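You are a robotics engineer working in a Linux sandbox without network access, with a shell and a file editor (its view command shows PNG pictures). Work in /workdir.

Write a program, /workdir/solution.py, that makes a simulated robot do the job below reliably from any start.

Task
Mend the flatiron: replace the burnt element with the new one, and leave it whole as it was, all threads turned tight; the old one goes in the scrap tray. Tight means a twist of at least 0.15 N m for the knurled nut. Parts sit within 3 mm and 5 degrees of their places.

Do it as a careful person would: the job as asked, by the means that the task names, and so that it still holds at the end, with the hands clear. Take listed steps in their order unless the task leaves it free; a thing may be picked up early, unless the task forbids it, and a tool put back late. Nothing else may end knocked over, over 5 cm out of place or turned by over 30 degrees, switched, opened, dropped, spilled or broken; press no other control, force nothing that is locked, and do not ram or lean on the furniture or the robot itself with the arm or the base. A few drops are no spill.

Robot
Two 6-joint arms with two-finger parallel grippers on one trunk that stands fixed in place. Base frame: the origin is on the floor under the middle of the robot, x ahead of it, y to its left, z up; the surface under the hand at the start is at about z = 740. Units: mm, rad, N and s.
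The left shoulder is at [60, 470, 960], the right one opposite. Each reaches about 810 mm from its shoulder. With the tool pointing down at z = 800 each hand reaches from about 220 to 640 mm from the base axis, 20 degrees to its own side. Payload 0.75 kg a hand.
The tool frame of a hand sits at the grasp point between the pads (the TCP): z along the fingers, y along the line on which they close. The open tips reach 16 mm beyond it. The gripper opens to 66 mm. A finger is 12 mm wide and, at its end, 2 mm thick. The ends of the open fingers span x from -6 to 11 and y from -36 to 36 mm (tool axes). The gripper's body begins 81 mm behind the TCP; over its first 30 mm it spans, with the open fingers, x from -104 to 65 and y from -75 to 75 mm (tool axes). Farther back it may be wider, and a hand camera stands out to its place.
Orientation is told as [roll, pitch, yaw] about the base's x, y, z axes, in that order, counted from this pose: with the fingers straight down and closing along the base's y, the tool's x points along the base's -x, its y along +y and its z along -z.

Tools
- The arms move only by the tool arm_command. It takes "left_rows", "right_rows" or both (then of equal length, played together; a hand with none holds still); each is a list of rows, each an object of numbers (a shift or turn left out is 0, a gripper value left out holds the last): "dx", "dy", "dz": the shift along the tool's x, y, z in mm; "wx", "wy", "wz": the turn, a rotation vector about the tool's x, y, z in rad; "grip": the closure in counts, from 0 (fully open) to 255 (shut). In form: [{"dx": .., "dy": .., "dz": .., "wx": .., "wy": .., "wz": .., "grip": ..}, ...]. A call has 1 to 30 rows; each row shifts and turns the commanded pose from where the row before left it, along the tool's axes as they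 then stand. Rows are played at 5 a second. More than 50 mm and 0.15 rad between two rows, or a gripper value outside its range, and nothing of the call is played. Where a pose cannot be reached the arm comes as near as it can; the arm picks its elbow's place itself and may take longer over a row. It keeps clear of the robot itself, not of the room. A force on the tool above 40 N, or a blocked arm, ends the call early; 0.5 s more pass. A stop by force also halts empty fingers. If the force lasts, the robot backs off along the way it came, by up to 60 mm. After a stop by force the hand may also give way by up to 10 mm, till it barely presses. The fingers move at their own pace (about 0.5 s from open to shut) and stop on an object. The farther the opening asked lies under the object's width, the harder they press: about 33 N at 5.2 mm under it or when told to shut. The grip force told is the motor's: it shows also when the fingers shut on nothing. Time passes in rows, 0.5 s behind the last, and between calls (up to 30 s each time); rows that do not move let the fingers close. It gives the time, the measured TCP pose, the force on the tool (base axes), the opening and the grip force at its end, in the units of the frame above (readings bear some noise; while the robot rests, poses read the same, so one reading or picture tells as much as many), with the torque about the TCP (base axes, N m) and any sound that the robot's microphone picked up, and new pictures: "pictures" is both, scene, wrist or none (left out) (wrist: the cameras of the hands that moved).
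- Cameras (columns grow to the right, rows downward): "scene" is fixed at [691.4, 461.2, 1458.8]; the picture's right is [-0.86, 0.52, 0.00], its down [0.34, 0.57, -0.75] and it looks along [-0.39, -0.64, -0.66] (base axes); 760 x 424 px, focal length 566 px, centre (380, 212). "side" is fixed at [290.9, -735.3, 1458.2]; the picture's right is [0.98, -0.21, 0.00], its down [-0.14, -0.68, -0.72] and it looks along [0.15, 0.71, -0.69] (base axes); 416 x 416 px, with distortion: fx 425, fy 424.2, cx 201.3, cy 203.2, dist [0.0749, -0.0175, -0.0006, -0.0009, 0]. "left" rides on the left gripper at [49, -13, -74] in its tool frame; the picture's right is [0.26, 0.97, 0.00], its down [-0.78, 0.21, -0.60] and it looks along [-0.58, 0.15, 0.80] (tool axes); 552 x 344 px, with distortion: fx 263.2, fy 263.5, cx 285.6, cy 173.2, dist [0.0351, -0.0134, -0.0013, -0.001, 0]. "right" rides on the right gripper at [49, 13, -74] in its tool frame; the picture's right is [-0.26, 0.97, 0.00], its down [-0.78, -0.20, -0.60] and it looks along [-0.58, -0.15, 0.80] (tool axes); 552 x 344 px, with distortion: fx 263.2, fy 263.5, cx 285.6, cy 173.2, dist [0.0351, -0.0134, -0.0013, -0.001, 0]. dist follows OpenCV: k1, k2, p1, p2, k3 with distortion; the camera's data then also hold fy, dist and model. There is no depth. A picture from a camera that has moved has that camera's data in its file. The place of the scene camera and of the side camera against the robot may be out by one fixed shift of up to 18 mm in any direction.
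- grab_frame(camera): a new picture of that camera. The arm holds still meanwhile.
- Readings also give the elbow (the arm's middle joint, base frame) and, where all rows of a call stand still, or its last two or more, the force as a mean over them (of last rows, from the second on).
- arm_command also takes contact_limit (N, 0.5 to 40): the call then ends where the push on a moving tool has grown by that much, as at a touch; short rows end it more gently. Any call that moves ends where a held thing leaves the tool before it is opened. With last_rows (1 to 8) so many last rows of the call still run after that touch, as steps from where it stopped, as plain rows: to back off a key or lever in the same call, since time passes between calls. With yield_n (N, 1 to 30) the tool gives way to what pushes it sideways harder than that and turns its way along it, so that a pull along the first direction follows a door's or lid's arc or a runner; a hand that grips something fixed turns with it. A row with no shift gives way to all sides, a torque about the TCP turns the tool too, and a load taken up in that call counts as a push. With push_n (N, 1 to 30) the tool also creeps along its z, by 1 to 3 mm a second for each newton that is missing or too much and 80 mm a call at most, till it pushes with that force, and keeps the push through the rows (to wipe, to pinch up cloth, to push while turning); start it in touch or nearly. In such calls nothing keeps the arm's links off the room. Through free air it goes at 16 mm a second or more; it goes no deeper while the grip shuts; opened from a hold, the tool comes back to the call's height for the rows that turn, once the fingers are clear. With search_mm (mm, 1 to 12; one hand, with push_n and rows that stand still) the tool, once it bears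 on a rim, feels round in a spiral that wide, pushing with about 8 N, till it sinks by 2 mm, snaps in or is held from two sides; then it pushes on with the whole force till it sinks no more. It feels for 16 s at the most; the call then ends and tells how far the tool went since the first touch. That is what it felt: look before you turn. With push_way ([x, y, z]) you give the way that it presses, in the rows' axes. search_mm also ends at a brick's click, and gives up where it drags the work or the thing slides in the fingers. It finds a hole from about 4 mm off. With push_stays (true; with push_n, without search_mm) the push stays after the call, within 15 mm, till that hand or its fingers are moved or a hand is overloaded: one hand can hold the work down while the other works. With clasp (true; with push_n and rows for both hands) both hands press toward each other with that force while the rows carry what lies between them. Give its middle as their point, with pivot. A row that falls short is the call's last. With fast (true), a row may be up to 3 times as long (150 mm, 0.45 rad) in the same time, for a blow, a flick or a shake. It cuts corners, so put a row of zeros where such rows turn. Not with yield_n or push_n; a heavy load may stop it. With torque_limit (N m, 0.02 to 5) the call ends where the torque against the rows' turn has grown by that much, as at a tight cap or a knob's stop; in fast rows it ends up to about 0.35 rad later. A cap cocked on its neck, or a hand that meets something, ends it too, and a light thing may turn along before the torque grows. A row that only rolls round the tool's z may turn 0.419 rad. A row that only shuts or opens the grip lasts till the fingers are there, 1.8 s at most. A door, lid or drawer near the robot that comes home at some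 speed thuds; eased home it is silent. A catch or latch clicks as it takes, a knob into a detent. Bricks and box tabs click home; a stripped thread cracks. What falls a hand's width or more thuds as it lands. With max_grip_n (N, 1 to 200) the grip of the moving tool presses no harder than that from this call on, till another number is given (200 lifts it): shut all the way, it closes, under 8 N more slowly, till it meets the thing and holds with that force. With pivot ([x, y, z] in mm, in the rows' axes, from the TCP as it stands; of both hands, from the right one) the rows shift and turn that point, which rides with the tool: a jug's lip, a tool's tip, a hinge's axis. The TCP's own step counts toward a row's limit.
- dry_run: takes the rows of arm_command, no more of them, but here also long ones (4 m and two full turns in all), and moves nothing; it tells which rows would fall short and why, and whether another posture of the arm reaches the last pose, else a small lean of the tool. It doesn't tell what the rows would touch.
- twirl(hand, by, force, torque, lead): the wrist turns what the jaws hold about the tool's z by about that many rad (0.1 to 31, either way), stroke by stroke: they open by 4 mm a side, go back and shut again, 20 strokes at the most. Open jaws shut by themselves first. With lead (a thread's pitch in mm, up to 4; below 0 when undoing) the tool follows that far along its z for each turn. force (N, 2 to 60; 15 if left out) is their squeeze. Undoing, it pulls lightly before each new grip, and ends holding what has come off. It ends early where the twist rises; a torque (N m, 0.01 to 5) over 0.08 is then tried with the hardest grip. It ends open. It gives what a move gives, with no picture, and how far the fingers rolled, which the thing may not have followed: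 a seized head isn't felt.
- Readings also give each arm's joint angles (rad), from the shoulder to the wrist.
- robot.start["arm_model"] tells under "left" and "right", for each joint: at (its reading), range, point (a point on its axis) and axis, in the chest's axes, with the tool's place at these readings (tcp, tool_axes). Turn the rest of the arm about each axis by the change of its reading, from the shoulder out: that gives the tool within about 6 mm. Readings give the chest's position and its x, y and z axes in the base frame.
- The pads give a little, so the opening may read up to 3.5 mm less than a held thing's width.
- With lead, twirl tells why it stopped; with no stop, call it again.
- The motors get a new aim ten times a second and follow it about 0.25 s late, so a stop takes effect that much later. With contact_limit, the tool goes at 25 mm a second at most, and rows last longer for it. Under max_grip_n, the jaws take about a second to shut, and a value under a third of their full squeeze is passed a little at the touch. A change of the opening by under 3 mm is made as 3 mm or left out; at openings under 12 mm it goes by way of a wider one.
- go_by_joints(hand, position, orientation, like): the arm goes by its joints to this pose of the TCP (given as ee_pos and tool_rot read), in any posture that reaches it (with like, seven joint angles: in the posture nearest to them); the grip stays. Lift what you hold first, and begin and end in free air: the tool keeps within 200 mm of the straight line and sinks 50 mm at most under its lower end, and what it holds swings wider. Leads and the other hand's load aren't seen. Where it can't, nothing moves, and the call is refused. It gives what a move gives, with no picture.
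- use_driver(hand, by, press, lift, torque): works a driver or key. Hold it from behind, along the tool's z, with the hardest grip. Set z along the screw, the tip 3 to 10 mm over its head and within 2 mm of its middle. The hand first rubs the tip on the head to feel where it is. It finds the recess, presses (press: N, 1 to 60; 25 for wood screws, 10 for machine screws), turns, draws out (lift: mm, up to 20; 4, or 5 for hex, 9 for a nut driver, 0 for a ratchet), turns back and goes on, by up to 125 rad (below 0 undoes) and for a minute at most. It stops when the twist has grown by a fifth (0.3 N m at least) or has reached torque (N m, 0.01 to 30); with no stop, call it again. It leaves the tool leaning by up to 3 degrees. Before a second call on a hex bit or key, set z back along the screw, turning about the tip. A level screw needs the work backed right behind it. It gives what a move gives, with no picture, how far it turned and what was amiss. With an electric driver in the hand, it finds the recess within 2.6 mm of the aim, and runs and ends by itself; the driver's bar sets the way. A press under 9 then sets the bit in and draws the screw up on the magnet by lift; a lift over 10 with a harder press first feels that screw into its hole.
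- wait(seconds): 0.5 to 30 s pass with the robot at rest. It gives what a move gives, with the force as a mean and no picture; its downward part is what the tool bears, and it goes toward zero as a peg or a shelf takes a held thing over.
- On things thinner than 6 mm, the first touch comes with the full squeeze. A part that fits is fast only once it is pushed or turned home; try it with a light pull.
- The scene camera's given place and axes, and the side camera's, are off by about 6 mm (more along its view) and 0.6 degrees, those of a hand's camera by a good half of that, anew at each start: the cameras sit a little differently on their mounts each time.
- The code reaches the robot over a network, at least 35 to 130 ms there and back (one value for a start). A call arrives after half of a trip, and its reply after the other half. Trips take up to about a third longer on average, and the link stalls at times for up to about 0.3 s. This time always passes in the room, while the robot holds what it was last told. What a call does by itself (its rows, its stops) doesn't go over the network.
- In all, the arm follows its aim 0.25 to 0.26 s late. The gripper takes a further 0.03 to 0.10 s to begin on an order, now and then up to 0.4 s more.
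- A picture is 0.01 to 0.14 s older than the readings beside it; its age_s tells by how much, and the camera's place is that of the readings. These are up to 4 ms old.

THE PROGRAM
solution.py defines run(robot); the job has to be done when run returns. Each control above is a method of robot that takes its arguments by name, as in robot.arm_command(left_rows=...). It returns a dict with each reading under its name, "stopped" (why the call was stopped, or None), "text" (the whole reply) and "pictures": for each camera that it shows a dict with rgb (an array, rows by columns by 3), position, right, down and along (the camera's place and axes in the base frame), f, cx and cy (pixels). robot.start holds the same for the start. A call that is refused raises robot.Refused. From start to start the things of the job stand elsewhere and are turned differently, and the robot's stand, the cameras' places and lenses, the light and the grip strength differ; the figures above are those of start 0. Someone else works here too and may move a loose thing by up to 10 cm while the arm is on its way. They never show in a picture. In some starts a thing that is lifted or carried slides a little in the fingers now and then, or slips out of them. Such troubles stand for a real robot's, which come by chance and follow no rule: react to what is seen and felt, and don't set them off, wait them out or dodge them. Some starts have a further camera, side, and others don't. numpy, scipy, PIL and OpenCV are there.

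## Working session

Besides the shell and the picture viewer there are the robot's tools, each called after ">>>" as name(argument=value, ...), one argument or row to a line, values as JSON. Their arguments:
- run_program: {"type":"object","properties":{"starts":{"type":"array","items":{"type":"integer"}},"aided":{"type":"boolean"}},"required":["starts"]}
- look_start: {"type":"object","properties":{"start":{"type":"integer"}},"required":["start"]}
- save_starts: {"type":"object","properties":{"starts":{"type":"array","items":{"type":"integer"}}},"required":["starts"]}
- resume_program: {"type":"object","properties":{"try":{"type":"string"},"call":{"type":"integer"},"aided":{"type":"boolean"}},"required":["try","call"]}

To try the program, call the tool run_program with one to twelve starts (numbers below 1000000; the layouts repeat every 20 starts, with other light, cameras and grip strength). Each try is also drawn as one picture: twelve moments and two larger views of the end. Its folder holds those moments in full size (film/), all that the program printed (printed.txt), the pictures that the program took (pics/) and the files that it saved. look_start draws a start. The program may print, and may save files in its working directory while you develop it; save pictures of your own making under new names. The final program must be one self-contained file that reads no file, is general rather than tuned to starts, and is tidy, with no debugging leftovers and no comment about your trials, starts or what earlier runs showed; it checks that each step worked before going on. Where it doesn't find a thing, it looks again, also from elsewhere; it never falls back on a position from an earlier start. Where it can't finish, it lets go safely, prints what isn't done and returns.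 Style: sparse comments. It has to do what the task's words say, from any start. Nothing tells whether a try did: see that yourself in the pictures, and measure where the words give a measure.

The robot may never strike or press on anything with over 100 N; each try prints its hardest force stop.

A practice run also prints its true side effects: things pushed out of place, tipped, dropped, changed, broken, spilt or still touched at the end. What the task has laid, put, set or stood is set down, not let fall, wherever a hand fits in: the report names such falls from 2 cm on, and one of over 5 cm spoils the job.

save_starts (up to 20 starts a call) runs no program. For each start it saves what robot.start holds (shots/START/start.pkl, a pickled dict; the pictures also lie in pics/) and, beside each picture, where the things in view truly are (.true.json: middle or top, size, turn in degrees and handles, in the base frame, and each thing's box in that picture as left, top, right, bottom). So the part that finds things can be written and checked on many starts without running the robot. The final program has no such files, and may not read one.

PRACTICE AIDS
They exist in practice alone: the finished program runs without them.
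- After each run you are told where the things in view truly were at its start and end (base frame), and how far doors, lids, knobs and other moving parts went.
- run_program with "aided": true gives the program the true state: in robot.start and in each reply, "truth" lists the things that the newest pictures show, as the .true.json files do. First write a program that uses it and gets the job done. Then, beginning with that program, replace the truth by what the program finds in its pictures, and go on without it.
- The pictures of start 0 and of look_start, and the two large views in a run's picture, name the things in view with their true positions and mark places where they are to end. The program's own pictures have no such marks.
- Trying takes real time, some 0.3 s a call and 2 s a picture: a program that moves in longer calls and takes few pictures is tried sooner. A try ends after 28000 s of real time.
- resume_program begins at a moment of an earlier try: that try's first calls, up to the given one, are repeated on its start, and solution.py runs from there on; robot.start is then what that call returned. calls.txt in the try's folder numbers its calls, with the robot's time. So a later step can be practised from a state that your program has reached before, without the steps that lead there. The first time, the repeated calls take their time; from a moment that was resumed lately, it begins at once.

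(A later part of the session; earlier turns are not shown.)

```bash
cd /workdir && sed -n 330,610p dev/f_job.py
```

```text
            poses = (eye.eased(self.viewpoint(eye, point, distance, eye.bearing(point) + side * eye.outward, 0.4))
                     for distance in range(190, 400, 10))
            for pose in poses:
                pts = apply(pose, hand_points(66))
                if held.query(pts)[0].min() > 50 and self.sunk(pts, 20) < -20 and eye.reaches(pose):
                    eye.move(pose) if eye.pose[2, 3] < self.floor + 200 else self.travel(eye, pose)
                    if eye.width < 60:
                        eye.grip(66)
                    views.append(self.snap(eye))
                    break
        if not views:
            raise Trouble("the iron cannot be watched")
        return views

    def thread(self, arm, goal, marks):
        """Lines the load's holes up over the tips of the studs, which they meet at goal, and feels them in."""
        over = raised(goal, 5) @ inv(arm.hold)
        arm.settle(over, 1.2, 2.2, 3)
        arm.trim(over, apply(arm.hold, marks))
        low = raised(arm.pose, goal[2, 3] - 6.5 - arm.load.pose[2, 3])
        for step, stir in ((2, 0), (0.25, 2.5)):
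            arm.move(low, step, False, stir)
            if arm.load.pose[2, 3] < goal[2, 3] - 3.5:
                return True
        return False

    def seat(self, arm, goal):
        """Lowers a part over both studs, watched by the other hand."""
        thing, eye = arm.load, self.other(arm)
        foot, sleeve = self.seats[thing][2, 3], 8 * (thing is self.cover)
        place = lambda z, probe=(0, 0): self.sole.pose @ frame((*probe, z))
        self.travel(arm, place(STUD_TOP + 12) @ inv(arm.hold))
        for probe in PROBES:
            self.inspect(arm, self.watch(arm))
            if self.thread(arm, place(STUD_TOP - sleeve, probe), [(x, 0, sleeve) for x in STUDS]):
                arm.move(raised(arm.pose, -7), 3, free=False)
                self.inspect(arm, [self.snap(eye)])
                side, height = self.offset(thing)
                if side < 4.5 and foot + height < STUD_TOP - sleeve - 5:
                    break
            arm.move(raised(arm.pose, place(STUD_TOP + 10)[2, 3] - thing.pose[2, 3]), 5)
        else:
            raise Slip(f"the {thing.name} will not go over the studs")
        arm.move(place(foot - 4) @ inv(arm.hold), 5, free=False)
        self.release(arm)
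        thing.pose = place(foot)
        views = [self.snap(arm), self.snap(eye)]
        free = {thing: spread(2, 4, 2, 1), **({} if thing is self.cover else {self.sole: STANDING})}
        seen = self.refit(views, free, (STEADY, 3))
        side, height = self.offset(thing)
        if not seen or side > 6 or height > 3.5:
            raise Slip(f"the {thing.name} does not lie on its seat")
        self.fitted.add(thing)
        self.restack(thing if thing is self.cover else self.sole)

    def put_on(self, arm, goal):
        """Sets a nut over the tip of its stud."""
        nut, seat = arm.load, inv(self.sole.pose) @ goal
        place = lambda z, probe=(0, 0): self.sole.pose @ shifted(seat, (*probe, z - seat[2, 3]))
        for probe in PROBES:
            self.travel(arm, place(STUD_TOP + 30) @ inv(arm.hold))
            self.inspect(arm)
            self.check_iron(arm)
            arm.move(place(STUD_TOP + 12, probe) @ inv(arm.hold), 6)
            if self.thread(arm, place(STUD_TOP, probe), [(0, 0, 0)]):
                arm.move(raised(arm.pose, -4), 2, free=False)
                self.feel(arm)
                self.release(arm)
                self.fitted.add(nut)
                self.undone[nut] = THREAD
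                return
        raise Slip(f"the {nut.name} will not go over its stud")

    def recover(self):
        """Puts down what a hand still holds and draws the hands back."""
        for arm in self.arms:
            for _ in range(3):
                with contextlib.suppress(Slip):
                    if arm.load:
                        arm.send([{}, {}])
                        if arm.load not in self.fitted:
                            self.put_aside(arm)
                        elif arm.load not in self.nuts:
                            arm.move(self.sole.pose @ self.seats[arm.load] @ inv(arm.hold), 5, free=False)
                    break
            if arm.load or arm.pose[2, 3] < self.floor + CRUISE - 10:
                self.release(arm)

    def transfer(self, thing, goals, put):
        """Takes a thing from wherever it is to one of goals()."""
        nearest = min(self.arms, key=lambda arm: np.linalg.norm(arm.shoulder - thing.pose[:3, 3]))
        self.locate(thing, self.plan(thing, goals())[1] or nearest)
        ends = goals()
        stops = self.route(thing, ends)[1]
        _, arm, G, goal = self.plan(thing, stops)
        if arm is None:
            raise Trouble(f"neither arm can handle the {thing.name} where it lies")
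        self.approach(arm, thing, G)
        self.clasp(arm, thing)
        self.lift(arm)
        if stops is ends:
            return put(arm, goal)
        self.set_down(arm, goal)
        self.transfer(thing, goals, put)

    # -------- threads

    def nut_place(self, nut):
        return raised(self.sole.pose @ self.seats[nut], np.clip(self.undone[nut], 0, THREAD))

    def over_nut(self, nut):
        """Brings an upright hand round a nut on its stud, and gives the arm and its grasp."""
        nut.pose = self.nut_place(nut)
        ways = [(5 * pitch + self.strain(arm, nut, heading), arm, grasp(BY_KNURL, heading, pitch))
                for pitch in (0, 0.03, 0.06) for arm in self.arms for heading in LENGTHWISE]
        for _, arm, G in sorted(ways, key=lambda way: way[0]):
            if all(arm.reaches(nut.pose @ G @ flat(0, 0, 0, side * STROKE / 2)) for side in (-1, 1)):
                self.locate(self.cover, arm)
                self.travel(arm, backed(self.nut_place(nut) @ G, 45))
                arm.grip(BY_KNURL.opening)
                self.check_iron(arm)
                for distance in (22, 6):
                    arm.move(backed(self.nut_place(nut) @ G, distance), 8)
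                return arm, G
        raise Trouble(f"neither arm reaches the {nut.name}")

    def centre(self, arm, nut, G):
        goal = self.nut_place(nut) @ G
        miss = (arm.pose - goal)[:3, 3]
        if np.hypot(*miss[:2]) > 1.8 or abs(miss[2]) > 2.5 or apart(arm.pose, goal)[1] > 0.25:
            arm.grip(30)
            arm.settle(goal, 0.8, 1.3, 3)
            arm.relax()

    def strokes(self, arm, nut, G, way, width):
        """Turns the nut by about half a turn, way 1 doing it up, and gives the twist that it ends with."""
        self.centre(arm, nut, G)
        rows = []
        for back, turn in ((0.5, 1), (1, 1), (1, 1), (1, 0.5)):
            rows += [jaws(28)] + arm.roll(-way * back * STROKE) + [jaws(width)] + arm.roll(way * turn * STROKE)
        arm.send(rows)
        self.feel(arm, nut)
        self.undone[nut] -= way * 0.5
        return way * arm.torque[2]

    def pull_tight(self, arm, nut, G):
        """One slow stroke with the hardest grip; tells whether the twist rose far enough."""
        self.centre(arm, nut, G)
        arm.send([jaws(30)] + arm.roll(-0.45) + [{}, jaws(0), {}])
        twists, tight = [0.0], False
        while not tight and len(twists) < 8 and arm.width > BY_KNURL.width - 2:
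            arm.send(arm.roll(0.11) + [{}, {}])
            twists.append(arm.torque[2])
            tight = twists[-1] > TIGHT or min(twists[-2:]) > TIGHT - 0.04
        arm.grip(30)
        arm.settle(self.nut_place(nut) @ G, 0.8, 1.3, 3)
        arm.relax()
        return tight

    def comes_off(self, arm, nut):
        """Tries a light pull; a nut that is still on its thread is let go again."""
        nut.pose = self.nut_place(nut)
        self.clasp(arm, nut)
        low = arm.pose
        for height in (10, 13):
            arm.move(raised(low, height), 4, free=False)
            if arm.force[2] < -8:
                break
            if arm.pose[2, 3] - low[2, 3] > 7.5:
                return True
        arm.move(low, 5, free=False)
        arm.load = None
        arm.grip(30)
        return False

    def unscrew(self, nut):
        """Undoes a nut till it comes off, and lays it aside."""
        if nut not in self.screwed:
            return self.transfer(nut, partial(self.bays, nut), self.set_down)
        arm, G = self.over_nut(nut)
        for extra in range(1, 6):
            while self.undone[nut] < THREAD + extra - 0.5:
                self.strokes(arm, nut, G, -1, 14 if self.undone[nut] < 0.5 else 17)
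            if self.comes_off(arm, nut):
                self.screwed.remove(nut)
                self.lift(arm)
                return self.put_aside(arm)
        raise Trouble(f"the {nut.name} does not come off")

    def screw(self, nut):
        """Puts a nut on its stud and turns it till it is tight."""
        if nut not in self.fitted:
            seat = lambda yaw: self.sole.pose @ self.seats[nut] @ flat(0, 0, 0, yaw)
            self.transfer(nut, lambda: [seat(yaw) for yaw in ROUND[::3]], self.put_on)
        arm, G = self.over_nut(nut)
        while self.undone[nut] > -6:
            snug = self.strokes(arm, nut, G, 1, 17) > SNUG or self.undone[nut] < -1
            if snug and self.pull_tight(arm, nut, G):
                self.screwed.add(nut)
                self.release(arm)
                if self.undone[nut] > 2.5:
                    self.unscrew(nut)
                    raise Slip(f"the {nut.name} bound before it was down")
                self.undone[nut] = 0
                return
        raise Trouble(f"the {nut.name} does not turn tight")

    # -------- the steps

    def find(self):
        for aside, distance in (((0, 0), 320), ((50, -50), 370), ((-40, 60), 370)):
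            try:
                self.survey(aside, distance)
                break
            except Trouble as trouble:
                print(f"{trouble}; looking again from elsewhere")
        else:
            raise Trouble("the iron and its board were not found")
        self.restack(self.cover)
        for thing in (self.new, self.tray):
            if thing.pose is None:
                self.locate(thing, self.arms[0])
        self.share_lane(self.cover)
        if not self.parking:
            raise Trouble("there is no room for the parts within reach")
        self.parking[self.new] = self.new.pose

    def fit(self, part):
        self.transfer(part, lambda: [self.sole.pose @ self.seats[part]], self.seat)

    def park(self, part):
        self.transfer(part, partial(self.places, part), self.set_down)

    def scrap(self):
        """Puts the burnt element in the tray, or beside the iron while the plate lies in the tray."""
        if self.in_tray(self.plate.pose):
            self.park(self.old)
        elif not self.scrapped:
            self.transfer(self.old, self.tray_bays, self.set_down)
            self.scrapped = True

    def stand_clear(self):
        for arm in self.arms:
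            self.travel(arm, arm.rest)

    def steps(self):
        return [("find the things", self.find),
                *((f"unscrew the {nut.name}", partial(self.unscrew, nut)) for nut in self.nuts),
                ("take off the cover", partial(self.park, self.cover)),
                ("take off the pressure plate", partial(self.park, self.plate)),
                ("take out the burnt element", self.scrap),
                ("fit the new element", partial(self.fit, self.new)),
                ("put back the pressure plate", partial(self.fit, self.plate)),
                ("put back the cover", partial(self.fit, self.cover)),
                ("leave the burnt element in the scrap tray", self.scrap),
                *((f"tighten the {nut.name}", partial(self.screw, nut)) for nut in self.nuts),
                ("draw the hands back", self.stand_clear)]

    def persist(self, step):
        """Does a step, and begins it again after a slip."""
        for _ in range(7):
            try:
                return step()
            except Slip as slip:
                print(f"{slip}; trying again")
                with contextlib.suppress(Slip):
                    self.recover()
        raise Trouble("a step went wrong again and again")

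    def give_up(self):
        """Lets go of everything as gently as can still be done."""
        for step in (self.recover, *(partial(arm.grip, 45) for arm in self.arms), self.stand_clear):
                step()
```

```bash
cd /workdir && cat dev/h.py dev/sub.py dev/mk.sh dev/final.sh dev/lg.sh; echo ------; cat tmp/s6.py; echo ------; cat tmp/s10.py; echo -----; cat tmp/o0 tmp/o1; echo -----; cat tmp/plan.py; echo -----; cat tmp/v4.py
```

```text
# offline harness: load logs into Views
import sys,pickle,copy,time
for f in ('a_geom','b_arm','c_shapes','c_vision','d_bench','f_job'): exec(open(f'/workdir/dev/{f}.py').read())
np.set_printoptions(precision=2,suppress=True,linewidth=170)
class FakeRobot:
    def __init__(s,st): s.start=pickle.load(open(f'/workdir/shots/{st%20}/start.pkl','rb'))
def cam_of(c): return frame(c['position'],Rotation.from_matrix(np.array([c['right'],c['down'],c['along']]).T).as_matrix())
def make_arms(st):
    r=FakeRobot(st); return {s:Arm(r,s) for s in('left','right')}
def load(run,arms,setmount=False):
    V=[];ms={'left':[],'right':[]}
    for l in pickle.load(open(f'/workdir/runs/{run}/log.pkl','rb')):
        d=l['d']; s=l['side']
        if s not in d.get('pictures',{}): continue
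        for a in arms.values(): a.read(d)
        v=View(arms[s],d['pictures'][s],arms.values()); v.tag=l.get('tag',''); v.truth=d.get('truth'); V.append(v)
        ms[s].append(inv(arms[s].told)@cam_of(d['pictures'][s]))
    if setmount:
      for s,m in ms.items():
        if m: arms[s].told_mount=frame(np.mean([x[:3,3] for x in m],0),Rotation.from_matrix([x[:3,:3] for x in m]).mean().as_matrix()); arms[s].calibrate(arms[s].errors)
    return V
def draw(v,things,s=2,reach=1.5,gam=.8):
    im=cv2.resize((255*(v.rgb[...,::-1]/255)**gam).astype(np.uint8),None,fx=s,fy=s,interpolation=cv2.INTER_CUBIC)
    for t in things:
        i,p,g,m,w=v.match(t,things,reach)
        if len(p)==0: continue
        for u,mm,ww in zip(v.project(p)[0],m,w):
            cv2.circle(im,tuple(((u+.5)*s*16-8).astype(int)),18,(0,255,0) if ww>.15 and abs(mm)<.9 else (0,0,255),-1,cv2.LINE_AA,4)
    return im
def sheet(ims,cols,f='/workdir/tmp/a.png'):
    ims=list(ims)
    while len(ims)%cols: ims.append(ims[0]*0)
    cv2.imwrite(f,np.vstack([np.hstack(ims[i:i+cols]) for i in range(0,len(ims),cols)]))
def ortho(v,T,x0,x1,y0,y1,s=4,gam=.8):
    ys,xs=np.meshgrid(np.arange(y1,y0,-1/s),np.arange(x0,x1,1/s),indexing='ij'); P=apply(T,np.stack([xs,ys,xs*0],-1).reshape(-1,3))
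    u,_,ok=v.project(P); u=u.reshape(*xs.shape,2).astype(np.float32)
    o=cv2.remap(v.rgb,u[...,0],u[...,1],cv2.INTER_CUBIC)[...,::-1].copy(); o[~ok.reshape(xs.shape)]=0
    return (255*(o/255)**gam).astype(np.uint8)
def ticks(o,x0,y1,s=4):
    for x in range(-400,800,10): cv2.line(o,(int((x-x0)*s),0),(int((x-x0)*s),14 if x%50==0 else 6),(0,255,0) if x else (0,0,255))
    for y in range(-400,800,10): cv2.line(o,(0,int((y1-y)*s)),(14 if y%50==0 else 6,int((y1-y)*s)),(0,255,0) if y else (0,0,255))
    return o
def calib(A,st,name='cal'):
    for s,(e,x,m) in pickle.load(open(f'/workdir/tmp/{name}{st}.pkl','rb')).items(): A[s].told_mount,A[s].expected=m,x; A[s].calibrate(e)
def savecal(A,st,name='cal'): pickle.dump({s:(a.errors,a.expected,a.told_mount) for s,a in A.items()},open(f'/workdir/tmp/{name}{st}.pkl','wb'))
def showcal(A):
    for a in A.values(): print('  ',a.errors*([57.3]*6+([1]*3+[57.3]*3)*2))
def fitshape(fn,p,sig,groups,reaches=(5,4,3,3,2,2,2,1.5,1.5,1.5),sp=None):
    # groups: (views, thing, scene); fn(p) must keep its number of points
    p=np.array(p,float); p0=p.copy(); sig=np.broadcast_to(sig,p.shape); n=len(p); pri=[g[1].pose for g in groups]
    sps=[g[3] if len(g)>3 else sp if sp is not None else spread(3,.02,.01,1) for g in groups]
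    for reach in reaches:
        S=fn(p); SS=[fn(p+.01*e) for e in np.eye(n)]; D=np.stack([(x.points-S.points)/.01 for x in SS],2); DR=np.stack([(abs(x.radius)-abs(S.radius))/.01 for x in SS],1)
        VV=list(dict.fromkeys(v for g in groups for v in g[0])); N=n+6*len(groups)+6*len(VV); H=np.zeros((N,N)); G=np.zeros(N); ms=[]
        for k,(vs,t,sc,*_) in enumerate(groups):
            t.shape=S
            for v in vs:
                i,pts,g,m,w=v.match(t,[t,*sc],reach)
                if not len(i): continue
                ms.append(m[w>.15]); w=w/(1+(m/(.4*reach))**2)**2/.36; J=np.zeros((len(i),N))
                J[:,:n]=np.einsum('ni,nip->np',g@t.pose[:3,:3],D[i])+DR[i]*np.linalg.norm(g,axis=1)[:,None]; J[:,n+6*k:n+6*k+6]=lever(g,pts,t.pose); a=n+6*len(groups)+6*VV.index(v); J[:,a:a+6]=-lever(g,pts,v.pose)
                H+=J.T*w@J; G+=J.T@(w*m)
        s=np.r_[sig,np.concatenate(sps),np.tile(VIEW_SPREAD*.6,len(VV))]; now=np.r_[p-p0,np.concatenate([twist(g[1].pose,q) for g,q in zip(groups,pri)]),np.concatenate([v.nudge for v in VV])]
        C=np.linalg.inv(H+np.diag(s**-2.)); d=C@(G-now/s**2); p+=d[:n]
        for k,g in enumerate(groups): g[1].pose=twisted(g[1].pose,d[n+6*k:n+6*k+6])
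        for k,v in enumerate(VV): a=n+6*len(groups)+6*k; v.nudge=v.nudge+d[a:a+6]
    print('p',p,'\n sd',np.sqrt(np.diag(C))[:n],'med',np.median(abs(np.concatenate(ms))))
    for g in groups: g[1].shape=fn(p); print('  pose',pose6(g[1].pose))
    return p
def pose6(T): return np.r_[T[:3,3],Rotation.from_matrix(T[:3,:3]).as_euler('xyz',degrees=True)]
def nline(S,a,b,tone,n,**k): S.line(a,b,tone,np.linalg.norm(np.subtract(a,b))/n,**k)
def nrod(S,a,b,r,tone,n,**k): S.rod(a,b,r,tone,np.linalg.norm(np.subtract(a,b))/n,**k)
XS=[-62,-22,2,28,54,80,105]; Y=-math.pi/2
def nboat(S,xs,ws,z,tone,n=4,nose=1,**k):
    for sg in(1,-1):
        for i in range(len(xs)-1):
            a,b=(xs[i],-sg*ws[i],z),(xs[i+1],-sg*ws[i+1],z); nline(S,*((a,b) if sg>0 else (b,a)),tone,n,**k)
    nline(S,(xs[0],ws[0],z),(xs[0],-ws[0],z),tone,16,**k)
    if nose: nline(S,(xs[-1],-ws[-1],z),(xs[-1],ws[-1],z),tone,nose,**k)

def loadv(run,A,ns=None,cal=True):
    import glob
    V=[]
    for f in sorted(glob.glob(f'/workdir/runs/{run}/v/*.pkl')):
        n=int(f[-8:-4])
        if ns is not None and n not in ns: continue
        d=pickle.load(open(f,'rb'))
        for s,a in A.items():
            a.q,a.width=d['hands'][s][:2]
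            if cal: e,x,m=d['cal'][s]; a.told_mount,a.expected=m,x; a.calibrate(e)
        v=View(A[d['side']],d['pic'],A.values()); v.n=n; v.poses=d['poses']; v.truth=d['truth']; v.hs=d['hands']; V.append(v)
    return V
SH={'board':board_shape(),'scrap tray':tray_shape(),'sole':sole_shape(),'pressure plate':plate_shape(),'burnt element':element_shape(False),'new element':element_shape(True),'cover':cover_shape(),'front nut':nut_shape(),'rear nut':nut_shape()}
def things_of(v): return {n:Thing(n,SH[n],T) for n,T in v.poses.items() if T is not None}
def label(im,t): cv2.putText(im,str(t),(4,16),0,.55,(0,255,255),2); return im
def sub(f,*pairs):
    f='/workdir/dev/'+f; s=open(f).read()
    for a,b in zip(pairs[::2],pairs[1::2]):
        if isinstance(a,tuple):
            i=s.index(a[0]); j=s.index(a[1],i); s=s[:i]+b+s[j:]
        else:
            assert s.count(a)==1,(f,a,s.count(a)); s=s.replace(a,b)
    open(f,'w').write(s)
#!/bin/sh
cd /workdir; cat dev/a_geom.py dev/b_arm.py dev/c_shapes.py dev/c_vision.py dev/d_bench.py $(ls dev/f_job.py 2>/dev/null) dev/devlog.py "$@" > solution.py; python3 -m py_compile solution.py && wc -l solution.py
#!/bin/sh
cd /workdir; cat dev/a_geom.py dev/b_arm.py dev/c_shapes.py dev/c_vision.py dev/d_bench.py dev/f_job.py dev/g_run.py > ${1:-solution.py}; python3 tmp/lint.py ${1:-solution.py}; wc -l ${1:-solution.py}
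#!/bin/sh
# compact log view: lg.sh run from to
sed -n "/$2/,/${3:-NEVER}/p" /workdir/runs/$1/log.txt | sed -E 's/ (new eleme|iron cove|knurled n|burnt ele|sole plat|pressure )\[.*([0-9.]+s)$//; s/  +/ /g; s/\[ /[/g; s/ \]/]/g' | grep -v "snap\|^ plan\|^ offset" | cut -c1-${W:-150}
------
exec(open('/workdir/dev/h.py').read())
for run,ns,name in (('028_start305',(258,260,262,264,266,270,272,274),'burnt element'),('028_start256',(219,221,223,225,227,231,233,235),'pressure plate')):
    A=make_arms(int(run[-3:])); V=loadv(run,A,ns); S=things_of(V[0]); t=S[name]; others=[x for n,x in S.items() if x is not t and n!='board']
    for sel in (slice(0,2),slice(None)):
      R=[]; t0=time.time()
      for dz,r,p in itertools.product((0,5),(-.06,0,.06),(-.04,0,.04)):
            tr=Thing(name,t.shape,t.pose@frame((0,0,dz),rot((r,p,0)))); vs=V[sel]
            adjust(vs,{tr:spread(5,8,8,4)},others,WIDE[2:],loose=STEADY)
            for v in V: v.nudge=np.zeros(6)
            R.append((round(tr.score,2),dz,r,p,pose6(tr.pose)))
      R.sort(key=lambda r:-r[0]); print(name,len(vs),[float(r[0]) for r in R],time.time()-t0)
      for r in R[:3]: print('   ',*r)
------
exec(open('/workdir/dev/h.py').read())
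import re,glob,os,textwrap,collections
src=open('dev/c_vision.py').read(); i=src.index('    def edges'); j=src.index('    def match')
exec(textwrap.dedent(src[i:j]).replace("    return index, pts,","    response=ALT[0](response,np.linalg.norm(step,axis=2),reach)\n    return index, pts,")); View.edges=edges; ALT=[None]
TON={'signed':lambda r,n,k:r,'gate':lambda r,n,k:np.minimum(n,3*r),'gate6':lambda r,n,k:np.minimum(n,6*r)}
D=collections.defaultdict(list)
for f in sorted(glob.glob('runs/02[78]*/log.txt')):
    run=f.split('/')[1]; A=make_arms(int(run[-3:]))
    for m in re.finditer(r'refit \[([\d, ]+)\] True (cover|pressure plate|new element|burnt element|front nut|rear nut) \S+ \[(.*?)\]',open(f).read()):
        ns=[int(x) for x in m.group(1).split(',')]; name=m.group(2)
        V=sorted(loadv(run,A,ns),key=lambda v:ns.index(v.n))
        if len(V)<len(ns) or V[0].hs[V[0].arm.side][2]!=name: continue
        p=np.array(m.group(3).split(),float); out=[]
        for k,a in TON.items():
            ALT[0]=a; S=things_of(V[0]); t=S[name]; so=S['sole']; t.pose=so.pose@frame(p[:3],Rotation.from_euler('xyz',p[3:],degrees=True).as_matrix())
            room=spread(1.5,.7,1,.01) if 'nut' in name else HELD
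            adjust(V,{t:room,**({so:STANDING} if len(V)>1 else {})},[x for n,x in S.items() if n!='board'],WIDE[3:],loose=[STEADY]+[3]*(len(V)-1))
            for v in V: v.nudge=np.zeros(6)
            H=np.array([(x*('nut' not in name),0,0) for x in STUDS]); out.append(np.r_[t.score,(apply(inv(so.pose)@t.pose,H)-H).ravel()])
        D[name[-7:] if 'nut' not in name else 'nut',name[0] if 'nut' not in name else '',len(V)].append(out)
for k,x in sorted(D.items()):
    x=np.array(x); xy=x[:,:,[1,2,4,5]]
    print(k,len(x),'min',x[:,:,0].min(0),'med',np.median(x[:,:,0],0),'dxy',np.sqrt(((xy-xy[:,:1])**2).mean((0,2))),'dz',(x[:,:,3]-x[:,:1,3]).mean(0),*(('off',np.sqrt((xy**2).mean((0,2))),'mean x',xy[:,:,0].mean(0)) if k[2]==2 else ()))
-----
['signed', 'gate', 'gate2', 'gate6', 'late']
pressu iron 22 min [0.67 0.76 0.77 0.73 0.75] med [0.87 0.88 0.88 0.87 0.87] false [0.46 0.52 0.53 0.51 0.52] dz [ 0.    0.37  0.22  0.69 -0.2 ]
pressu board 13 min [0.52 0.61 0.58 0.62 0.57] med [0.6  0.67 0.66 0.72 0.74] false [0.45 0.43 0.43 0.43 0.47] dz [ 0.   -0.22 -0.2  -0.09  0.17]
pressu tray 6 min [0.59 0.67 0.61 0.8  0.85] med [0.7  0.75 0.72 0.86 0.87] false [0.35 0.4  0.37 0.42 0.42] dz [ 0.   -0.02  0.11 -0.77 -0.86]
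pressu chock 1 min [0.44 0.63 0.59 0.69 0.6 ] med [0.44 0.63 0.59 0.69 0.6 ] false [0.26 0.35 0.33 0.31 0.3 ] dz [0.   0.13 0.6  0.21 0.41]
new el board 16 min [0.72 0.88 0.85 0.91 0.95] med [0.91 0.97 0.95 0.98 0.99] false [0.51 0.6  0.59 0.62 0.63] dz [ 0.    0.05  0.07  0.01 -0.04]
front  board 16 min [0.64 0.6  0.6  0.6  0.61] med [0.83 0.88 0.85 0.86 0.86] false [0.83 0.98 0.9  0.95 0.89] dz [ 0.   -0.3  -0.19 -0.31 -0.22]
['signed', 'gate', 'gate2', 'gate6', 'late']
burnt  iron 18 min [0.72 0.87 0.84 0.86 0.88] med [0.89 0.92 0.91 0.93 0.93] false [0.56 0.6  0.59 0.62 0.65] dz [ 0.   -0.19 -0.07 -0.32 -0.32]
burnt  board 8 min [0.74 0.76 0.75 0.76 0.75] med [0.9  0.91 0.91 0.91 0.9 ] false [0.59 0.6  0.6  0.62 0.63] dz [ 0.   -0.07 -0.07 -0.07 -0.09]
burnt  tray 1 min [0.87 0.93 0.9  0.95 0.95] med [0.87 0.93 0.9  0.95 0.95] false [0.35 0.37 0.35 0.33 0.54] dz [ 0.   -0.12  0.04 -0.36 -0.36]
burnt  chock 2 min [0.59 0.65 0.63 0.64 0.54] med [0.63 0.65 0.64 0.68 0.62] false [0.46 0.45 0.47 0.46 0.59] dz [0.   0.42 0.16 0.08 0.02]
cover iron 35 min [0.72 0.73 0.75 0.74 0.73] med [0.91 0.93 0.93 0.93 0.93] false [0.48 0.52 0.52 0.51 0.56] dz [ 0.   -0.22 -0.22 -0.21 -0.18]
cover board 1 min [0.89 0.91 0.89 0.91 0.92] med [0.89 0.91 0.89 0.91 0.92] false [0.22 0.24 0.25 0.24 0.27] dz [ 0.   -0.12 -0.07 -0.13 -0.13]
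-----
exec(open('/workdir/dev/h.py').read())
def setup(st,bx,by):
    J=Job(FakeRobot(st)); J.board.pose=flat(bx,by,752,-math.pi/2); J.sole.pose=J.board.pose@CHOCKS; J.restack(J.sole)
    J.new.pose=J.board.pose@frame((-215,-60,10)); J.tray.pose=J.board.pose@flat(243,0,0,math.pi/2); return J
def go(J,t,goals,fit=False):
    c,arm,G,goal=J.plan(t,goals)
    if arm is None: print('   ',t.name,'NONE',len(goals)); return False
    M=[arm.moment(arm.real.ik(T@G,arm.resting),t.shape.grip.weight) for T in(t.pose,goal)]
    Q=[arm.real.ik(T@G,arm.resting)[2] for T in(t.pose,goal)]
    print(f'    {t.name[:8]:8} {c:.2f} {arm.side[0]} pitch {math.degrees(math.acos(-G[2,2])):.0f} M {M[0]:.1f} {M[1]:.1f} j3 {Q[0]:.2f} {Q[1]:.2f} to',pose6(inv(J.board.pose)@goal)[[0,1,5]].round())
    t.pose=goal; (J.fitted.add if fit else J.fitted.discard)(t); return True
if __name__=='__main__':
  for st,bx,by in ((0,420,-100),(1,420,0),(5,520,0),(7,420,50),(9,470,0),(12,520,-100),(15,470,-50)):
    if sys.argv[1:] and str(st) not in sys.argv[1:]: continue
    J=setup(st,bx,by); t0=time.time(); J.share_lane(J.cover); print(st,bx,by,f'{time.time()-t0:.0f}s')
    for n,w in zip(J.nuts,(POCKETS[4],POCKETS[2])): n.pose=J.board.pose@flat(w[0],w[1],0,0); J.fitted.discard(n)
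    go(J,J.cover,J.places(J.cover)) and go(J,J.plate,J.places(J.plate)) and go(J,J.old,J.places(J.old) if J.in_tray(J.plate.pose) else J.tray_bays()) and go(J,J.new,[J.sole.pose@J.seats[J.new]],1) and go(J,J.plate,[J.sole.pose@J.seats[J.plate]],1) and go(J,J.cover,[J.sole.pose@J.seats[J.cover]],1) and all(J.in_tray(J.old.pose) or go(J,J.old,J.route(J.old,J.tray_bays())[1]) for _ in range(2))

    for n in J.nuts: go(J,n,[J.sole.pose@J.seats[n]@flat(0,0,0,y) for y in ROUND[::3]],1)
-----
exec(open('/workdir/dev/h.py').read())
import glob
class Off(Job):
    def travel(s,*a): pass
    def make_way(s,*a): pass
    def snap(s,arm):
        n=s.todo.pop(0); d=pickle.load(open(f'/workdir/runs/{s.run}/v/{n:04d}.pkl','rb')); assert d['side']==arm.side
        for a in s.arms: a.q,a.width=d['hands'][a.side][:2]
        v=View(arm,d['pic'],s.arms); v.n=n; s.V.append(v); return v
    def search(s,t,*a,**k):
        t0=time.time(); ok=Job.search(s,t,*a,**k); print('  ',t.name,ok,round(t.score,2),pose6(t.pose).round(1) if ok else '',f'{time.time()-t0:.0f}s'); return ok
Arm.grip=lambda *a:None
for run in sys.argv[1:]:
    st=int(run.split('start')[1]); J=Off(FakeRobot(st)); J.run=run; J.V=[]
    ns=[int(f[-8:-4]) for f in sorted(glob.glob(f'/workdir/runs/{run}/v/*.pkl'))]
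    J.todo=ns[:14]+ns[28:] if run=='025_start203' else ns
    d=pickle.load(open(f'/workdir/runs/{run}/v/{ns[0]:04d}.pkl','rb'))
    for a in J.arms: a.told_mount=d['cal'][a.side][2]
    print(run); J.survey((0,0),320)
    for t in (J.cover,J.board,J.new): print('   =',t.name,round(t.score,2),pose6(t.pose).round(1))
    print('   nudges',np.sqrt(np.mean([v.nudge**2 for v in J.V],0))*([1]*3+[57.3]*3))
```

```bash
cd /workdir && cat dev/devlog.py; cat tmp/s5.py; cat tmp/s8.py tmp/s9.py; ls runs | tail -30; df -h . | tail -1
```

```text
# ---- dev only
import pickle,time,os,traceback
np.set_printoptions(precision=2,suppress=True,linewidth=190)
LOGF=open('log.txt','w'); LOG=[]; T0=time.time(); CALLS=[0]; LAST=[{}]
def say(*a): print(*a,file=LOGF,flush=True)
def pose6(T): return np.r_[T[:3,3],Rotation.from_matrix(T[:3,:3]).as_euler('xyz',degrees=True)] if T is not None else None
def truth(d,name): return [(x.get('centre'),x.get('yaw'),x.get('tilt')) for x in d.get('truth',[]) if x['name']==name]
def show(A,tag=''):
    e=A.pose[:3,3]-A.goal[:3,3]
    say(f'#{CALLS[0]} {time.time()-T0:.0f}s t={A.reply["t"]}',tag,A.side[0],'p',A.pose[:3,3].round(1),'e',e.round(1),np.degrees(rotvec(A.pose@inv(A.goal))).round(1),'F',A.force,'T',A.torque,'w',A.width,A.reply[A.side+'_grip_force'],A.reply['stopped'] or '', A.reply.get('sound') or '')
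class Counted:
    def __init__(s,r): s.r=r; s.start=r.start; s.Refused=r.Refused
    def __getattr__(s,k):
        f=getattr(s.r,k)
        def g(*a,**kw): CALLS[0]+=1; LAST[0]=f(*a,**kw); return LAST[0]
        return g
_send=Arm.send; Arm.goal=np.eye(4); _move=Arm.move
def move(s,goal,*a,**k): s.goal=goal; _move(s,goal,*a,**k)
Arm.move=move
def send(self,rows,**o):
    try: _send(self,rows,**o)
    finally: show(self,f'{len(rows)}r')
Arm.send=send
_snap=Bench.snap
def snap(self,arm):
    before=arm.pose; v=_snap(self,arm); v.n=CALLS[0]; os.makedirs('v',exist_ok=True)
    pickle.dump(dict(side=arm.side,pic=dict(rgb=v.rgb,f=v.focal[0],fy=v.focal[1],cx=v.centre[0]+.5,cy=v.centre[1]+.5,dist=v.dist),hands={a.side:(a.q,a.width,a.load and a.load.name,a.hold) for a in self.arms},truth=LAST[0].get('truth'),cal={a.side:(a.errors,a.expected,a.told_mount) for a in self.arms},poses={t.name:t.pose for t in self.scene+[self.board]}),open(f'v/{v.n:04d}.pkl','wb'))
    say(f'#{v.n} snap',arm.side,twist(arm.pose,before)[:3].round(1)); return v
Bench.snap=snap
_search=Bench.search
def search(self,thing,views,*a,**k):
    t=time.time(); old=thing.pose; ok=_search(self,thing,views,*a,**k)
    say('  search',thing.name,[v.n for v in views][-4:],ok,pose6(thing.pose),round(thing.score,2),'moved',None if old is None else twist(thing.pose,old)[:3].round(1),f'{time.time()-t:.1f}s'); return ok
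Bench.search=search
def checkpoint(job,name):
    rs=[(x,x.robot) for x in [job,*job.arms]]
    for x,r in rs: x.robot=None
    st={k:v for k,v in job.__dict__.items()}
    def plain(o): return {k:(v.__dict__ if isinstance(v,Chain) else v.name if isinstance(v,Thing) else v) for k,v in o.__dict__.items() if k not in('shape','robot','reply')}
    pickle.dump(dict(calls=CALLS[0],arms=[plain(a) for a in job.arms],things={t.name:plain(t) for t in job.scene+[job.board]},job=dict(fitted=[t.name for t in job.fitted],screwed=[t.name for t in job.screwed],undone={t.name:v for t,v in job.undone.items()},parking={t.name:v for t,v in job.parking.items()},scrapped=job.scrapped)),open(f'ck_{name}.pkl','wb'))
    for x,r in rs: x.robot=r
    say(f'==== checkpoint {name} at call {CALLS[0]}, {time.time()-T0:.0f}s')
def restore(cls,robot,path):
    now=robot.start; robot.start=pickle.load(open('/workdir/shots/1/start.pkl','rb')); job=cls(robot); robot.start=now
    ck=pickle.load(open(path,'rb')); CALLS[0]=ck['calls']
    things={t.name:t for t in [job.board,job.tray,job.sole,job.old,job.new,job.plate,job.cover,*job.nuts]}
    for n,d in ck['things'].items(): things[n].__dict__.update(d)
    if 'job' in ck:
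        d=ck['job']; job.fitted={things[n] for n in d['fitted']}; job.screwed={things[n] for n in d['screwed']}; job.undone={things[n]:v for n,v in d['undone'].items()}; job.parking={things[n]:v for n,v in d.get('parking',{}).items()}; job.scrapped=d.get('scrapped',False)
    for a,d in zip(job.arms,ck['arms']):
        for k,v in d.items():
            if k in('chain','real'): c=copy.copy(a.chain); c.__dict__=dict(v); v=c
            if k=='load' and v: v=things[v]
            setattr(a,k,v)
        a.read(now)
    return job
def showcal(job):
    for a in job.arms: say('  cal',a.errors*([57.3]*6+([1]*3+[57.3]*3)*2))
def rel(job,t): return pose6(inv(job.sole.pose)@t.pose) if job.sole.pose is not None else pose6(t.pose)
def tr():
    return ' '.join(f"{x['name'][:9]}{x.get('centre')}{x.get('yaw')}/{x.get('tilt')}" for x in LAST[0].get('truth',[]) if x['name'] in('new element','pressure plate','iron cover','knurled nut','burnt element','sole plate')).replace('.0','').replace(', ',',')
def wrapm(name,after):
    f=getattr(Job,name)
    def g(self,*a,**k):
        t=time.time(); r=f(self,*a,**k); say('  '+name,*after(self,r,*a),f'{time.time()-t:.1f}s'); return r
    setattr(Job,name,g)
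if 'Job' in globals():
    wrapm('refit',lambda J,r,views,free,*a:([v.n for v in views],r,*[f'{t.name} {t.score:.2f}/{t.seen:.0f} {pose6(t.pose) if t is J.sole else rel(J,t)}' for t in free],tr()))
    wrapm('plan',lambda J,r,t,g:(t.name,round(r[0],2),r[1] and r[1].side,r[1] and pose6(r[2])[3:].round(),r[1] and pose6(r[3])[[0,1,2,5]].round()))
    wrapm('offset',lambda J,r,t:(t.name,np.round(r,2)))
    _trim=Arm.trim
    def trim(s,goal,marks,*a):
        _trim(s,goal,marks,*a); say('  trim',(apply(s.pose,marks)-apply(goal,marks)).round(2).tolist())
    Arm.trim=trim
    wrapm('strokes',lambda J,r,a,n,*_:(round(r,2),'undone',round(J.undone[n],2),'lag6',np.degrees(a.q-a.order)[5].round(1),[(x['centre'],x.get('yaw')) for x in LAST[0].get('truth',[]) if x['name']=='knurled nut']))
    wrapm('pull_tight',lambda J,r,*a:(r,)); wrapm('thread',lambda J,r,*a:(r,)); wrapm('comes_off',lambda J,r,*a:(r,))
    for n in('approach','clasp','lift','release','set_down','watch','recover','share_lane'): wrapm(n,lambda J,r,*a:())
JF=open('joints.txt','w')
_follow=Arm.follow
def follow(s,path,free=True):
    q0,o0=s.q.copy(),s.order.copy()
    try: _follow(s,path,free)
    finally: print(CALLS[0],int(s.side=='right'),int(free),{'pressure plate':5,'cover':2.5}.get(s.load and s.load.name,0),*np.r_[q0,o0,path[-1],s.order,s.q,s.force,s.torque].round(5),file=JF,flush=True)
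Arm.follow=follow
def play(J,first=0,last=99):
    try:
        for k,(text,step) in enumerate(J.steps()):
            if first<=k<=last:
                say('==== step',k,text); J.persist(step); checkpoint(J,str(k))
        print('done')
    except Exception as e: say(traceback.format_exc()); print('failed at',k,text,repr(e))
exec(open('/workdir/dev/h.py').read())
class J(Job):
    def __init__(s,S): s.S=S; s.board=S['board']
    scene=property(lambda s:[t for n,t in s.S.items() if n!='board'])
for run,ns,name in (('028_start305',(258,260,262,264,266,270,272,274),'burnt element'),('028_start256',(219,221,223,225,227,231,233,235),'pressure plate')):
    A=make_arms(int(run[-3:])); V=loadv(run,A,ns); S=things_of(V[0]); t=S[name]; others=[x for x in J(S).scene if x is not t]
    for sel in (slice(0,2),slice(0,5),slice(None)):
      for loose in (STEADY,1,3):
        for room in (spread(5,8,8,4),):
            tr=Thing(name,t.shape,t.pose); vs=V[sel]
            adjust(vs,{tr:room},others,WIDE[2:],loose=loose); nn=max(np.linalg.norm(v.nudge[:3]) for v in vs)
            for v in V: v.nudge=np.zeros(6)
            per=[]
            for v in vs:
                _,p,g,m,w=v.match(tr,others+[tr],1.5); per.append(round(((w>.15)&(abs(m)<.9)).mean(),2) if len(p) else 0)
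            print(name[:5],len(vs),loose,round(tr.score,2),tr.seen,pose6(tr.pose),round(nn,1),np.array(per))
exec(open('/workdir/dev/h.py').read())
import re,glob,os
name=sys.argv[1]
TON={'dull':[DULL],'mix':[(-.6,.6,-.5)],'mix2':[(-.7,.35,-.6)],'cool':[COOL],'d|c':[DULL,COOL],'d|c.7':[DULL,(0,.7,0)],'any':None}
src=open('dev/c_vision.py').read(); i=src.index('    def edges'); j=src.index('    def match')
import textwrap
exec(textwrap.dedent(src[i:j]).replace("    return index, pts,","    m=(tone==DULL).all(1); response[m]=np.linalg.norm(step[m],axis=2) if ALT[0] is None else np.max([step[m]@np.array(a) for a in ALT[0]],0)\n    return index, pts,")); View.edges=edges; ALT=[None]
rows=[]
for f in sorted(glob.glob('runs/02[78]*/log.txt')):
    run=f.split('/')[1]; A=None
    for m in re.finditer(r'search '+name+r' \[(\d+), (\d+)\] (\w+) \[(.*?)\]',open(f).read()):
        if m.group(3)=='False' and run not in('028_start256','028_start305','028_start245'): continue
        A=A or make_arms(int(run[-3:])); V=loadv(run,A,(int(m.group(1)),int(m.group(2))))
        if len(V)<2: continue
        S=things_of(V[0]); p=np.array(m.group(4).split(),float); T=frame(p[:3],Rotation.from_euler('xyz',p[3:],degrees=True).as_matrix())
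        if m.group(3)=='False': T=T@frame((0,0,4),rot((-.06,-.035,0)))
        others=[x for n,x in S.items() if n not in(name,'board')]
        where='chock' if m.group(3)=='False' else 'iron' if np.hypot(*(T-S['sole'].pose)[:2,3])<20 else 'tray' if np.hypot(*(T-S['scrap tray'].pose)[:2,3])<40 else 'board'
        r=[]
        for k,a in TON.items():
            ALT[0]=a; tr=Thing(name,SH[name],T); adjust(V,{tr:spread(5,8,8,4) if where=='chock' else RESTING},others,WIDE[2:],loose=STEADY); r.append(tr.score)
            for v in V: v.nudge=np.zeros(6)
        rows.append((where,run,r))
print(list(TON))
for w in('iron','board','tray','chock'):
    x=np.array([r[2] for r in rows if r[0]==w])
    if len(x): print(w,len(x),'min',x.min(0),'med',np.median(x,0))
for r in rows:
    if r[2][0]<.66: print(r[0],r[1],np.array(r[2]))
exec(open('/workdir/dev/h.py').read())
import re,glob,os,textwrap
src=open('dev/c_vision.py').read(); i=src.index('    def edges'); j=src.index('    def match')
exec(textwrap.dedent(src[i:j]).replace("    return index, pts,","    response=ALT[0](response,np.linalg.norm(step,axis=2),reach)\n    return index, pts,")); View.edges=edges; ALT=[None]
TON={'signed':lambda r,n,k:r,'gate':lambda r,n,k:np.minimum(n,3*r),'gate2':lambda r,n,k:np.minimum(n,2*r),'gate6':lambda r,n,k:np.minimum(n,6*r),'late':lambda r,n,k:n if k<2.5 else r}
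print(list(TON))
for name in sys.argv[1:]:
  rows=[]
  for f in sorted(glob.glob('runs/02[78]*/log.txt')):
    run=f.split('/')[1]; A=None
    for m in list(re.finditer(r'search '+name+r' \[(\d+), (\d+)\] (\w+) \[(.*?)\]',open(f).read()))[::4 if name=='cover' else 1]:
        if m.group(3)=='False' and run not in('028_start256','028_start305','028_start245'): continue
        A=A or make_arms(int(run[-3:])); V=loadv(run,A,(int(m.group(1)),int(m.group(2))))
        if len(V)<2: continue
        S=things_of(V[0]); p=np.array(m.group(4).split(),float); T=frame(p[:3],Rotation.from_euler('xyz',p[3:],degrees=True).as_matrix())
        if m.group(3)=='False': T=T@frame((0,0,4),rot((-.06,-.035,0)))
        others=[x for n,x in S.items() if n not in(name,'board')]
        where='chock' if m.group(3)=='False' else 'iron' if np.hypot(*(T-S['sole'].pose)[:2,3])<20 else 'tray' if np.hypot(*(T-S['scrap tray'].pose)[:2,3])<40 else 'board'
        C=[c for c in lying(V,SH[name],T[:3,3],110,T[2,3],[0] if 'nut' in name else EVERY_WAY,4) if apart(c,T)[0]>15]
        r=[];fl=[];dv=[];base=None
        for k,a in TON.items():
            ALT[0]=a; sc=[]
            for P in [shifted(T,(1,-1,1))]+C:
                tr=Thing(name,SH[name],P); adjust(V,{tr:spread(5,8,8,4) if where=='chock' or sc else RESTING},others,WIDE[2:],loose=STEADY)
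                if not sc: base=tr.pose if base is None else base; dv.append(twist(tr.pose,base)[2])
                sc.append(tr.score if not sc or (apart(tr.pose,T)[0]>10 and tr.seen>min(.4*len(tr.shape.points),90)) else 0)
                for v in V: v.nudge=np.zeros(6)
            r.append(sc[0]); fl.append(max(sc[1:],default=0))
        rows.append((where,r,fl,dv))
  for w in('iron','board','tray','chock'):
    x=np.array([r[1:] for r in rows if r[0]==w])
    if len(x): print(name[:6],w,len(x),'min',x[:,0].min(0),'med',np.median(x[:,0],0),'false',x[:,1].max(0),'dz',x[:,2].mean(0))
026_start212
026_start215
026_start221
026_start224
026_start226
026_start234
027_start226
027_start240
027_start242
027_start243
027_start245
027_start247
027_start249
027_start252
027_start254
027_start255
027_start256
027_start259
028_start243
028_start245
028_start247
028_start252
028_start254
028_start256
028_start300
028_start301
028_start305
028_start307
028_start312
028_start314
/dev/vda        252G  3.7G   78G   5% /
```

```bash
cd /workdir && rm -rf dev_bak3 && cp -r dev dev_bak3 && grep -h -B3 "  approach" runs/028_start300/log.txt | cut -c1-160 | head -12; grep -h "refit" runs/028_start300/log.txt | cut -c1-110 | head -60
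```

```text
#146 2069s t=481.2 2r l p [ 362.2 -100.8  857.5] e [ 0.2  0.8 -0.4] [ 0.4 -0.3  0.1] F [ 3.3 -5.1 -3.5] T [-0.05 -0.02  0.05] w 42.0 0.0  
#147 2070s t=482.6 4r l p [ 364.3 -117.9  848.2] e [ 2.1 -0.5  2.6] [-0.3 -0.2  0.1] F [-2.4  4.7  1.7] T [-0.03  0.03  0.  ] w 42.0 0.1  
#148 2072s t=483.7 2r l p [ 362.8 -122.1  842.9] e [0.6 0.  1. ] [-0.1 -0.  -0. ] F [-3.7  4.5  2. ] T [ 0.01  0.08 -0.08] w 42.0 0.1  
  approach 15.0s
--
#176 2169s t=523.5 4r r p [ 362.7 -123.1  795. ] e [ 0.5 -1.8  0.4] [0.1 0.1 0.2] F [0.1 1.2 1.1] T [-0.08  0.11 -0.01] w 31.8 0.1  
#177 2171s t=524.5 2r r p [ 365.  -121.4  790.7] e [ 2.8 -0.2  2.1] [-0.  -0.2 -0.3] F [-2.8 -4.7  0.7] T [-0.07  0.1  -0.04] w 31.8 0.0  
#178 2172s t=525.5 2r r p [ 362.9 -122.2  788.3] e [ 0.7 -1.  -0.3] [-0.  -0.2  0. ] F [0.3 1.3 1. ] T [-0.07  0.1   0.02] w 31.8 0.0  
  approach 12.5s
--
#206 2248s t=559.9 2r r p [362.4 -77.4 810.7] e [-0.2  0.2  0.1] [-0.2 -0.1 -0.2] F [-2.9 -5.1  1.2] T [ 0.09 -0.05 -0.01] w 33.6 0.1  
#207 2250s t=561.3 4r r p [361.9 -78.2 789.7] e [-0.7 -0.6 -0.9] [-0.3  0.  -0.1] F [-0.5 -0.2  0.7] T [-0.09  0.05  0.01] w 33.6 0.1  
  refit [50] True cover 0.94/139 [-0.25 -0.08  9.9  -0.12  0.11  0.07] new eleme[360,106,773]-90/0 iron cove[3
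  refit [75] True front nut 0.69/36 [75.21  0.86 68.65 -0.11  4.22  0.08] new eleme[360,106,773]-90/0 iron cov
  refit [80] True front nut 0.74/35 [ 81.18 -70.75  35.42  -0.19  -0.1  179.83] new eleme[360,106,773]-90/0 ir
  refit [85] True front nut 0.88/40 [ 81.54 -70.51   1.28  -0.01  -0.01 179.84] new eleme[360,106,773]-90/0 ir
  refit [95] True cover 0.95/58 [-1.    0.39  9.65 -0.23  0.03  0.05] new eleme[360,106,773]-90/0 iron cove[36
  refit [123] True rear nut 0.59/36 [-79.18   0.04  67.09   0.28   4.13   0.07] new eleme[360,106,773]-90/0 ir
  refit [128] True rear nut 0.76/34 [110.77 -55.21  33.31   0.32  -0.03 179.76] new eleme[360,106,773]-90/0 ir
  refit [133] True rear nut 0.72/40 [107.6  -54.82   1.41  -0.01  -0.01 179.73] new eleme[360,106,773]-90/0 ir
  refit [144] True cover 0.85/98 [ 0.67 -0.19  9.99  0.13  0.07  0.14] new eleme[360,106,773]-90/0 iron cove[3
  refit [154] True cover 0.94/70 [ 2.56  0.21 66.13  0.22 -1.93  0.09] new eleme[360,106,773]-90/0 iron cove[3
  refit [158] True cover 0.77/71 [-157.9   133.53   35.63    2.49   -1.43   -0.72] new eleme[360,106,773]-90/0
  refit [163] True cover 0.97/87 [-156.29  134.1     0.63    0.02   -0.04   -0.05] new eleme[360,106,773]-90/0
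  refit [174] True pressure plate 0.72/116 [-0.04  0.34 12.03  0.05 -0.05  0.21] new eleme[360,106,773]-90/0 p
  refit [184] True pressure plate 0.76/75 [ 0.42 -0.18 63.8  -0.66 -0.49  0.15] new eleme[360,106,773]-90/0 pr
  refit [188] True pressure plate 0.82/76 [ 62.01 108.38  41.47  -0.22   0.67 -48.19] new eleme[360,106,773]-9
  refit [194] True pressure plate 0.54/124 [ 66.23 104.29   2.3   -0.01  -0.01 -48.2 ] new eleme[360,106,773]-
  refit [204] True burnt element 0.94/159 [-0.3   0.03 10.11  0.09 -0.14  0.04] new eleme[360,106,773]-90/0 pr
  refit [214] True burnt element 0.92/99 [-0.22 -0.25 67.99  0.05  0.16  0.27] new eleme[360,106,773]-90/0 pre
  refit [218] True scrap tray 0.69/26 [219.33  61.38  -0.19  -0.33  -0.16  90.89] new eleme[360,106,773]-90/0 
  refit [220] True burnt element 0.79/100 [219.97  70.91  39.88   1.28  -0.16 -89.29] new eleme[360,106,773]-9
  refit [225] True burnt element 0.79/156 [218.35  71.58   5.44  -0.02  -0.06 -89.17] new eleme[360,106,773]-9
  refit [236] True new element 0.86/227 [-237.93   -0.24   10.59   -0.07    0.09   -0.12] new eleme[360,106,77
  refit [243] True new element 0.78/164 [-237.33    0.43   35.22   -0.7     0.11   -0.51] new eleme[361,106,79
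  refit [252, 249, 251] True new element 0.75/573 [-1.06  2.62 70.87  0.35  0.01 -0.3 ] sole 0.81/253 [ 361.66
  refit [264, 263] True new element 0.77/360 [-0.98 -0.03 42.06 -0.26  0.03 -0.26] sole 0.84/125 [ 361.83 -121
  refit [268, 269] True new element 0.82/436 [-0.79  0.78  9.34 -1.32 -0.34  0.28] sole 0.89/288 [ 361.85 -121
  refit [279] True pressure plate 0.56/125 [ 64.01 105.63   0.82  -0.44  -0.25 -49.08] new eleme[360,-133,773]
  refit [285] True pressure plate 0.76/79 [ 61.06 109.07  26.9   -1.55  -1.48 -48.7 ] new eleme[360,-133,773]-
  refit [294, 291, 293] True pressure plate 0.82/422 [ 2.53  2.46 68.   -0.09  0.02  0.36] sole 0.74/221 [ 360
  refit [310, 307, 309] True pressure plate 0.81/423 [-4.13  3.87 66.32  0.98  0.39  0.14] sole 0.82/215 [ 360
  refit [323, 322] True pressure plate 0.75/224 [ 0.46  0.38 40.36  0.14 -1.01 -0.02] sole 0.71/78 [ 360.99 -1
  refit [327, 328] True pressure plate 0.84/332 [-0.05  0.54  9.15 -0.41  0.65 -0.09] sole 0.90/252 [ 361.99 -
  refit [338] True cover 0.88/92 [-151.97  134.69   -0.1     0.03    0.     -0.23] new eleme[360,-133,773]-90/
  refit [344] True cover 0.71/68 [-151.93  135.03   23.51   -0.02    0.05   -1.12] new eleme[360,-133,773]-90/
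  refit [353, 350, 352] True cover 0.84/444 [ 4.13  2.23 72.62  0.49 -0.8  -0.14] sole 0.91/179 [ 361.56 -120.
  refit [362, 361] True cover 0.91/259 [-0.88  0.27 34.59  0.25  0.18 -0.29] sole 0.97/64 [ 361.38 -120.97  75
  refit [366, 367] True cover 0.89/273 [-0.55 -0.08 10.53 -0.12  0.17 -0.24] new eleme[360,-133,773]-90/0 iron
  refit [377] True front nut 0.95/40 [ 82.76 -69.63   0.05   0.02   0.03  -0.  ] new eleme[360,-133,773]-90/0 
  refit [383] True front nut 0.79/34 [ 79.2  -66.91  21.77   0.4    3.55  -0.19] new eleme[360,-133,773]-90/0 
  refit [387] True front nut 0.76/34 [77.85 -0.67 84.29  0.11 -4.27  0.12] new eleme[360,-133,773]-90/0 iron c
  refit [388] True cover 0.89/99 [-0.48  0.44  9.26 -0.02 -0.02  0.21] new eleme[360,-133,773]-90/0 iron cove[
  refit [409] True cover 0.86/140 [ 0.04 -0.26  9.9  -0.19 -0.04  0.13] new eleme[360,-133,773]-90/0 iron cove
  refit [456] True rear nut 0.95/40 [107.93 -52.58   1.16  -0.03  -0.01 179.85] new eleme[358,-134,773]-90/0 i
  refit [463] True rear nut 0.75/33 [106.2  -52.11  25.47  -1.14  -3.94 179.88] new eleme[358,-134,773]-90/0 i
  refit [468] True rear nut 0.78/32 [-76.6    0.92  82.02   1.42   3.98  45.19] new eleme[358,-134,773]-90/0 i
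  refit [469] True cover 1.00/90 [-0.32 -0.02  9.84  0.    0.01 -0.7 ] new eleme[358,-134,773]-90/0 iron cove[
  refit [482] True rear nut 0.78/32 [-78.11   0.07  85.72   1.37   4.05  44.64] new eleme[358,-134,773]-90/0 i
  refit [483] True cover 0.99/92 [-0.17  0.1  10.21  0.01  0.01 -0.09] new eleme[358,-134,773]-90/0 iron cove[
  refit [498] True rear nut 0.81/32 [-76.75   1.3   86.99  -0.86  -3.63  45.19] new eleme[359,-134,773]-90/0 i
  refit [499] True cover 0.99/95 [0.03 0.07 9.93 0.01 0.01 0.01] new eleme[359,-134,773]-90/0 iron cove[359,-1
  refit [517] True cover 0.90/60 [-0.64  0.58  9.85 -0.17  0.03  0.13] new eleme[358,-134,773]-90/0 iron cove[
```

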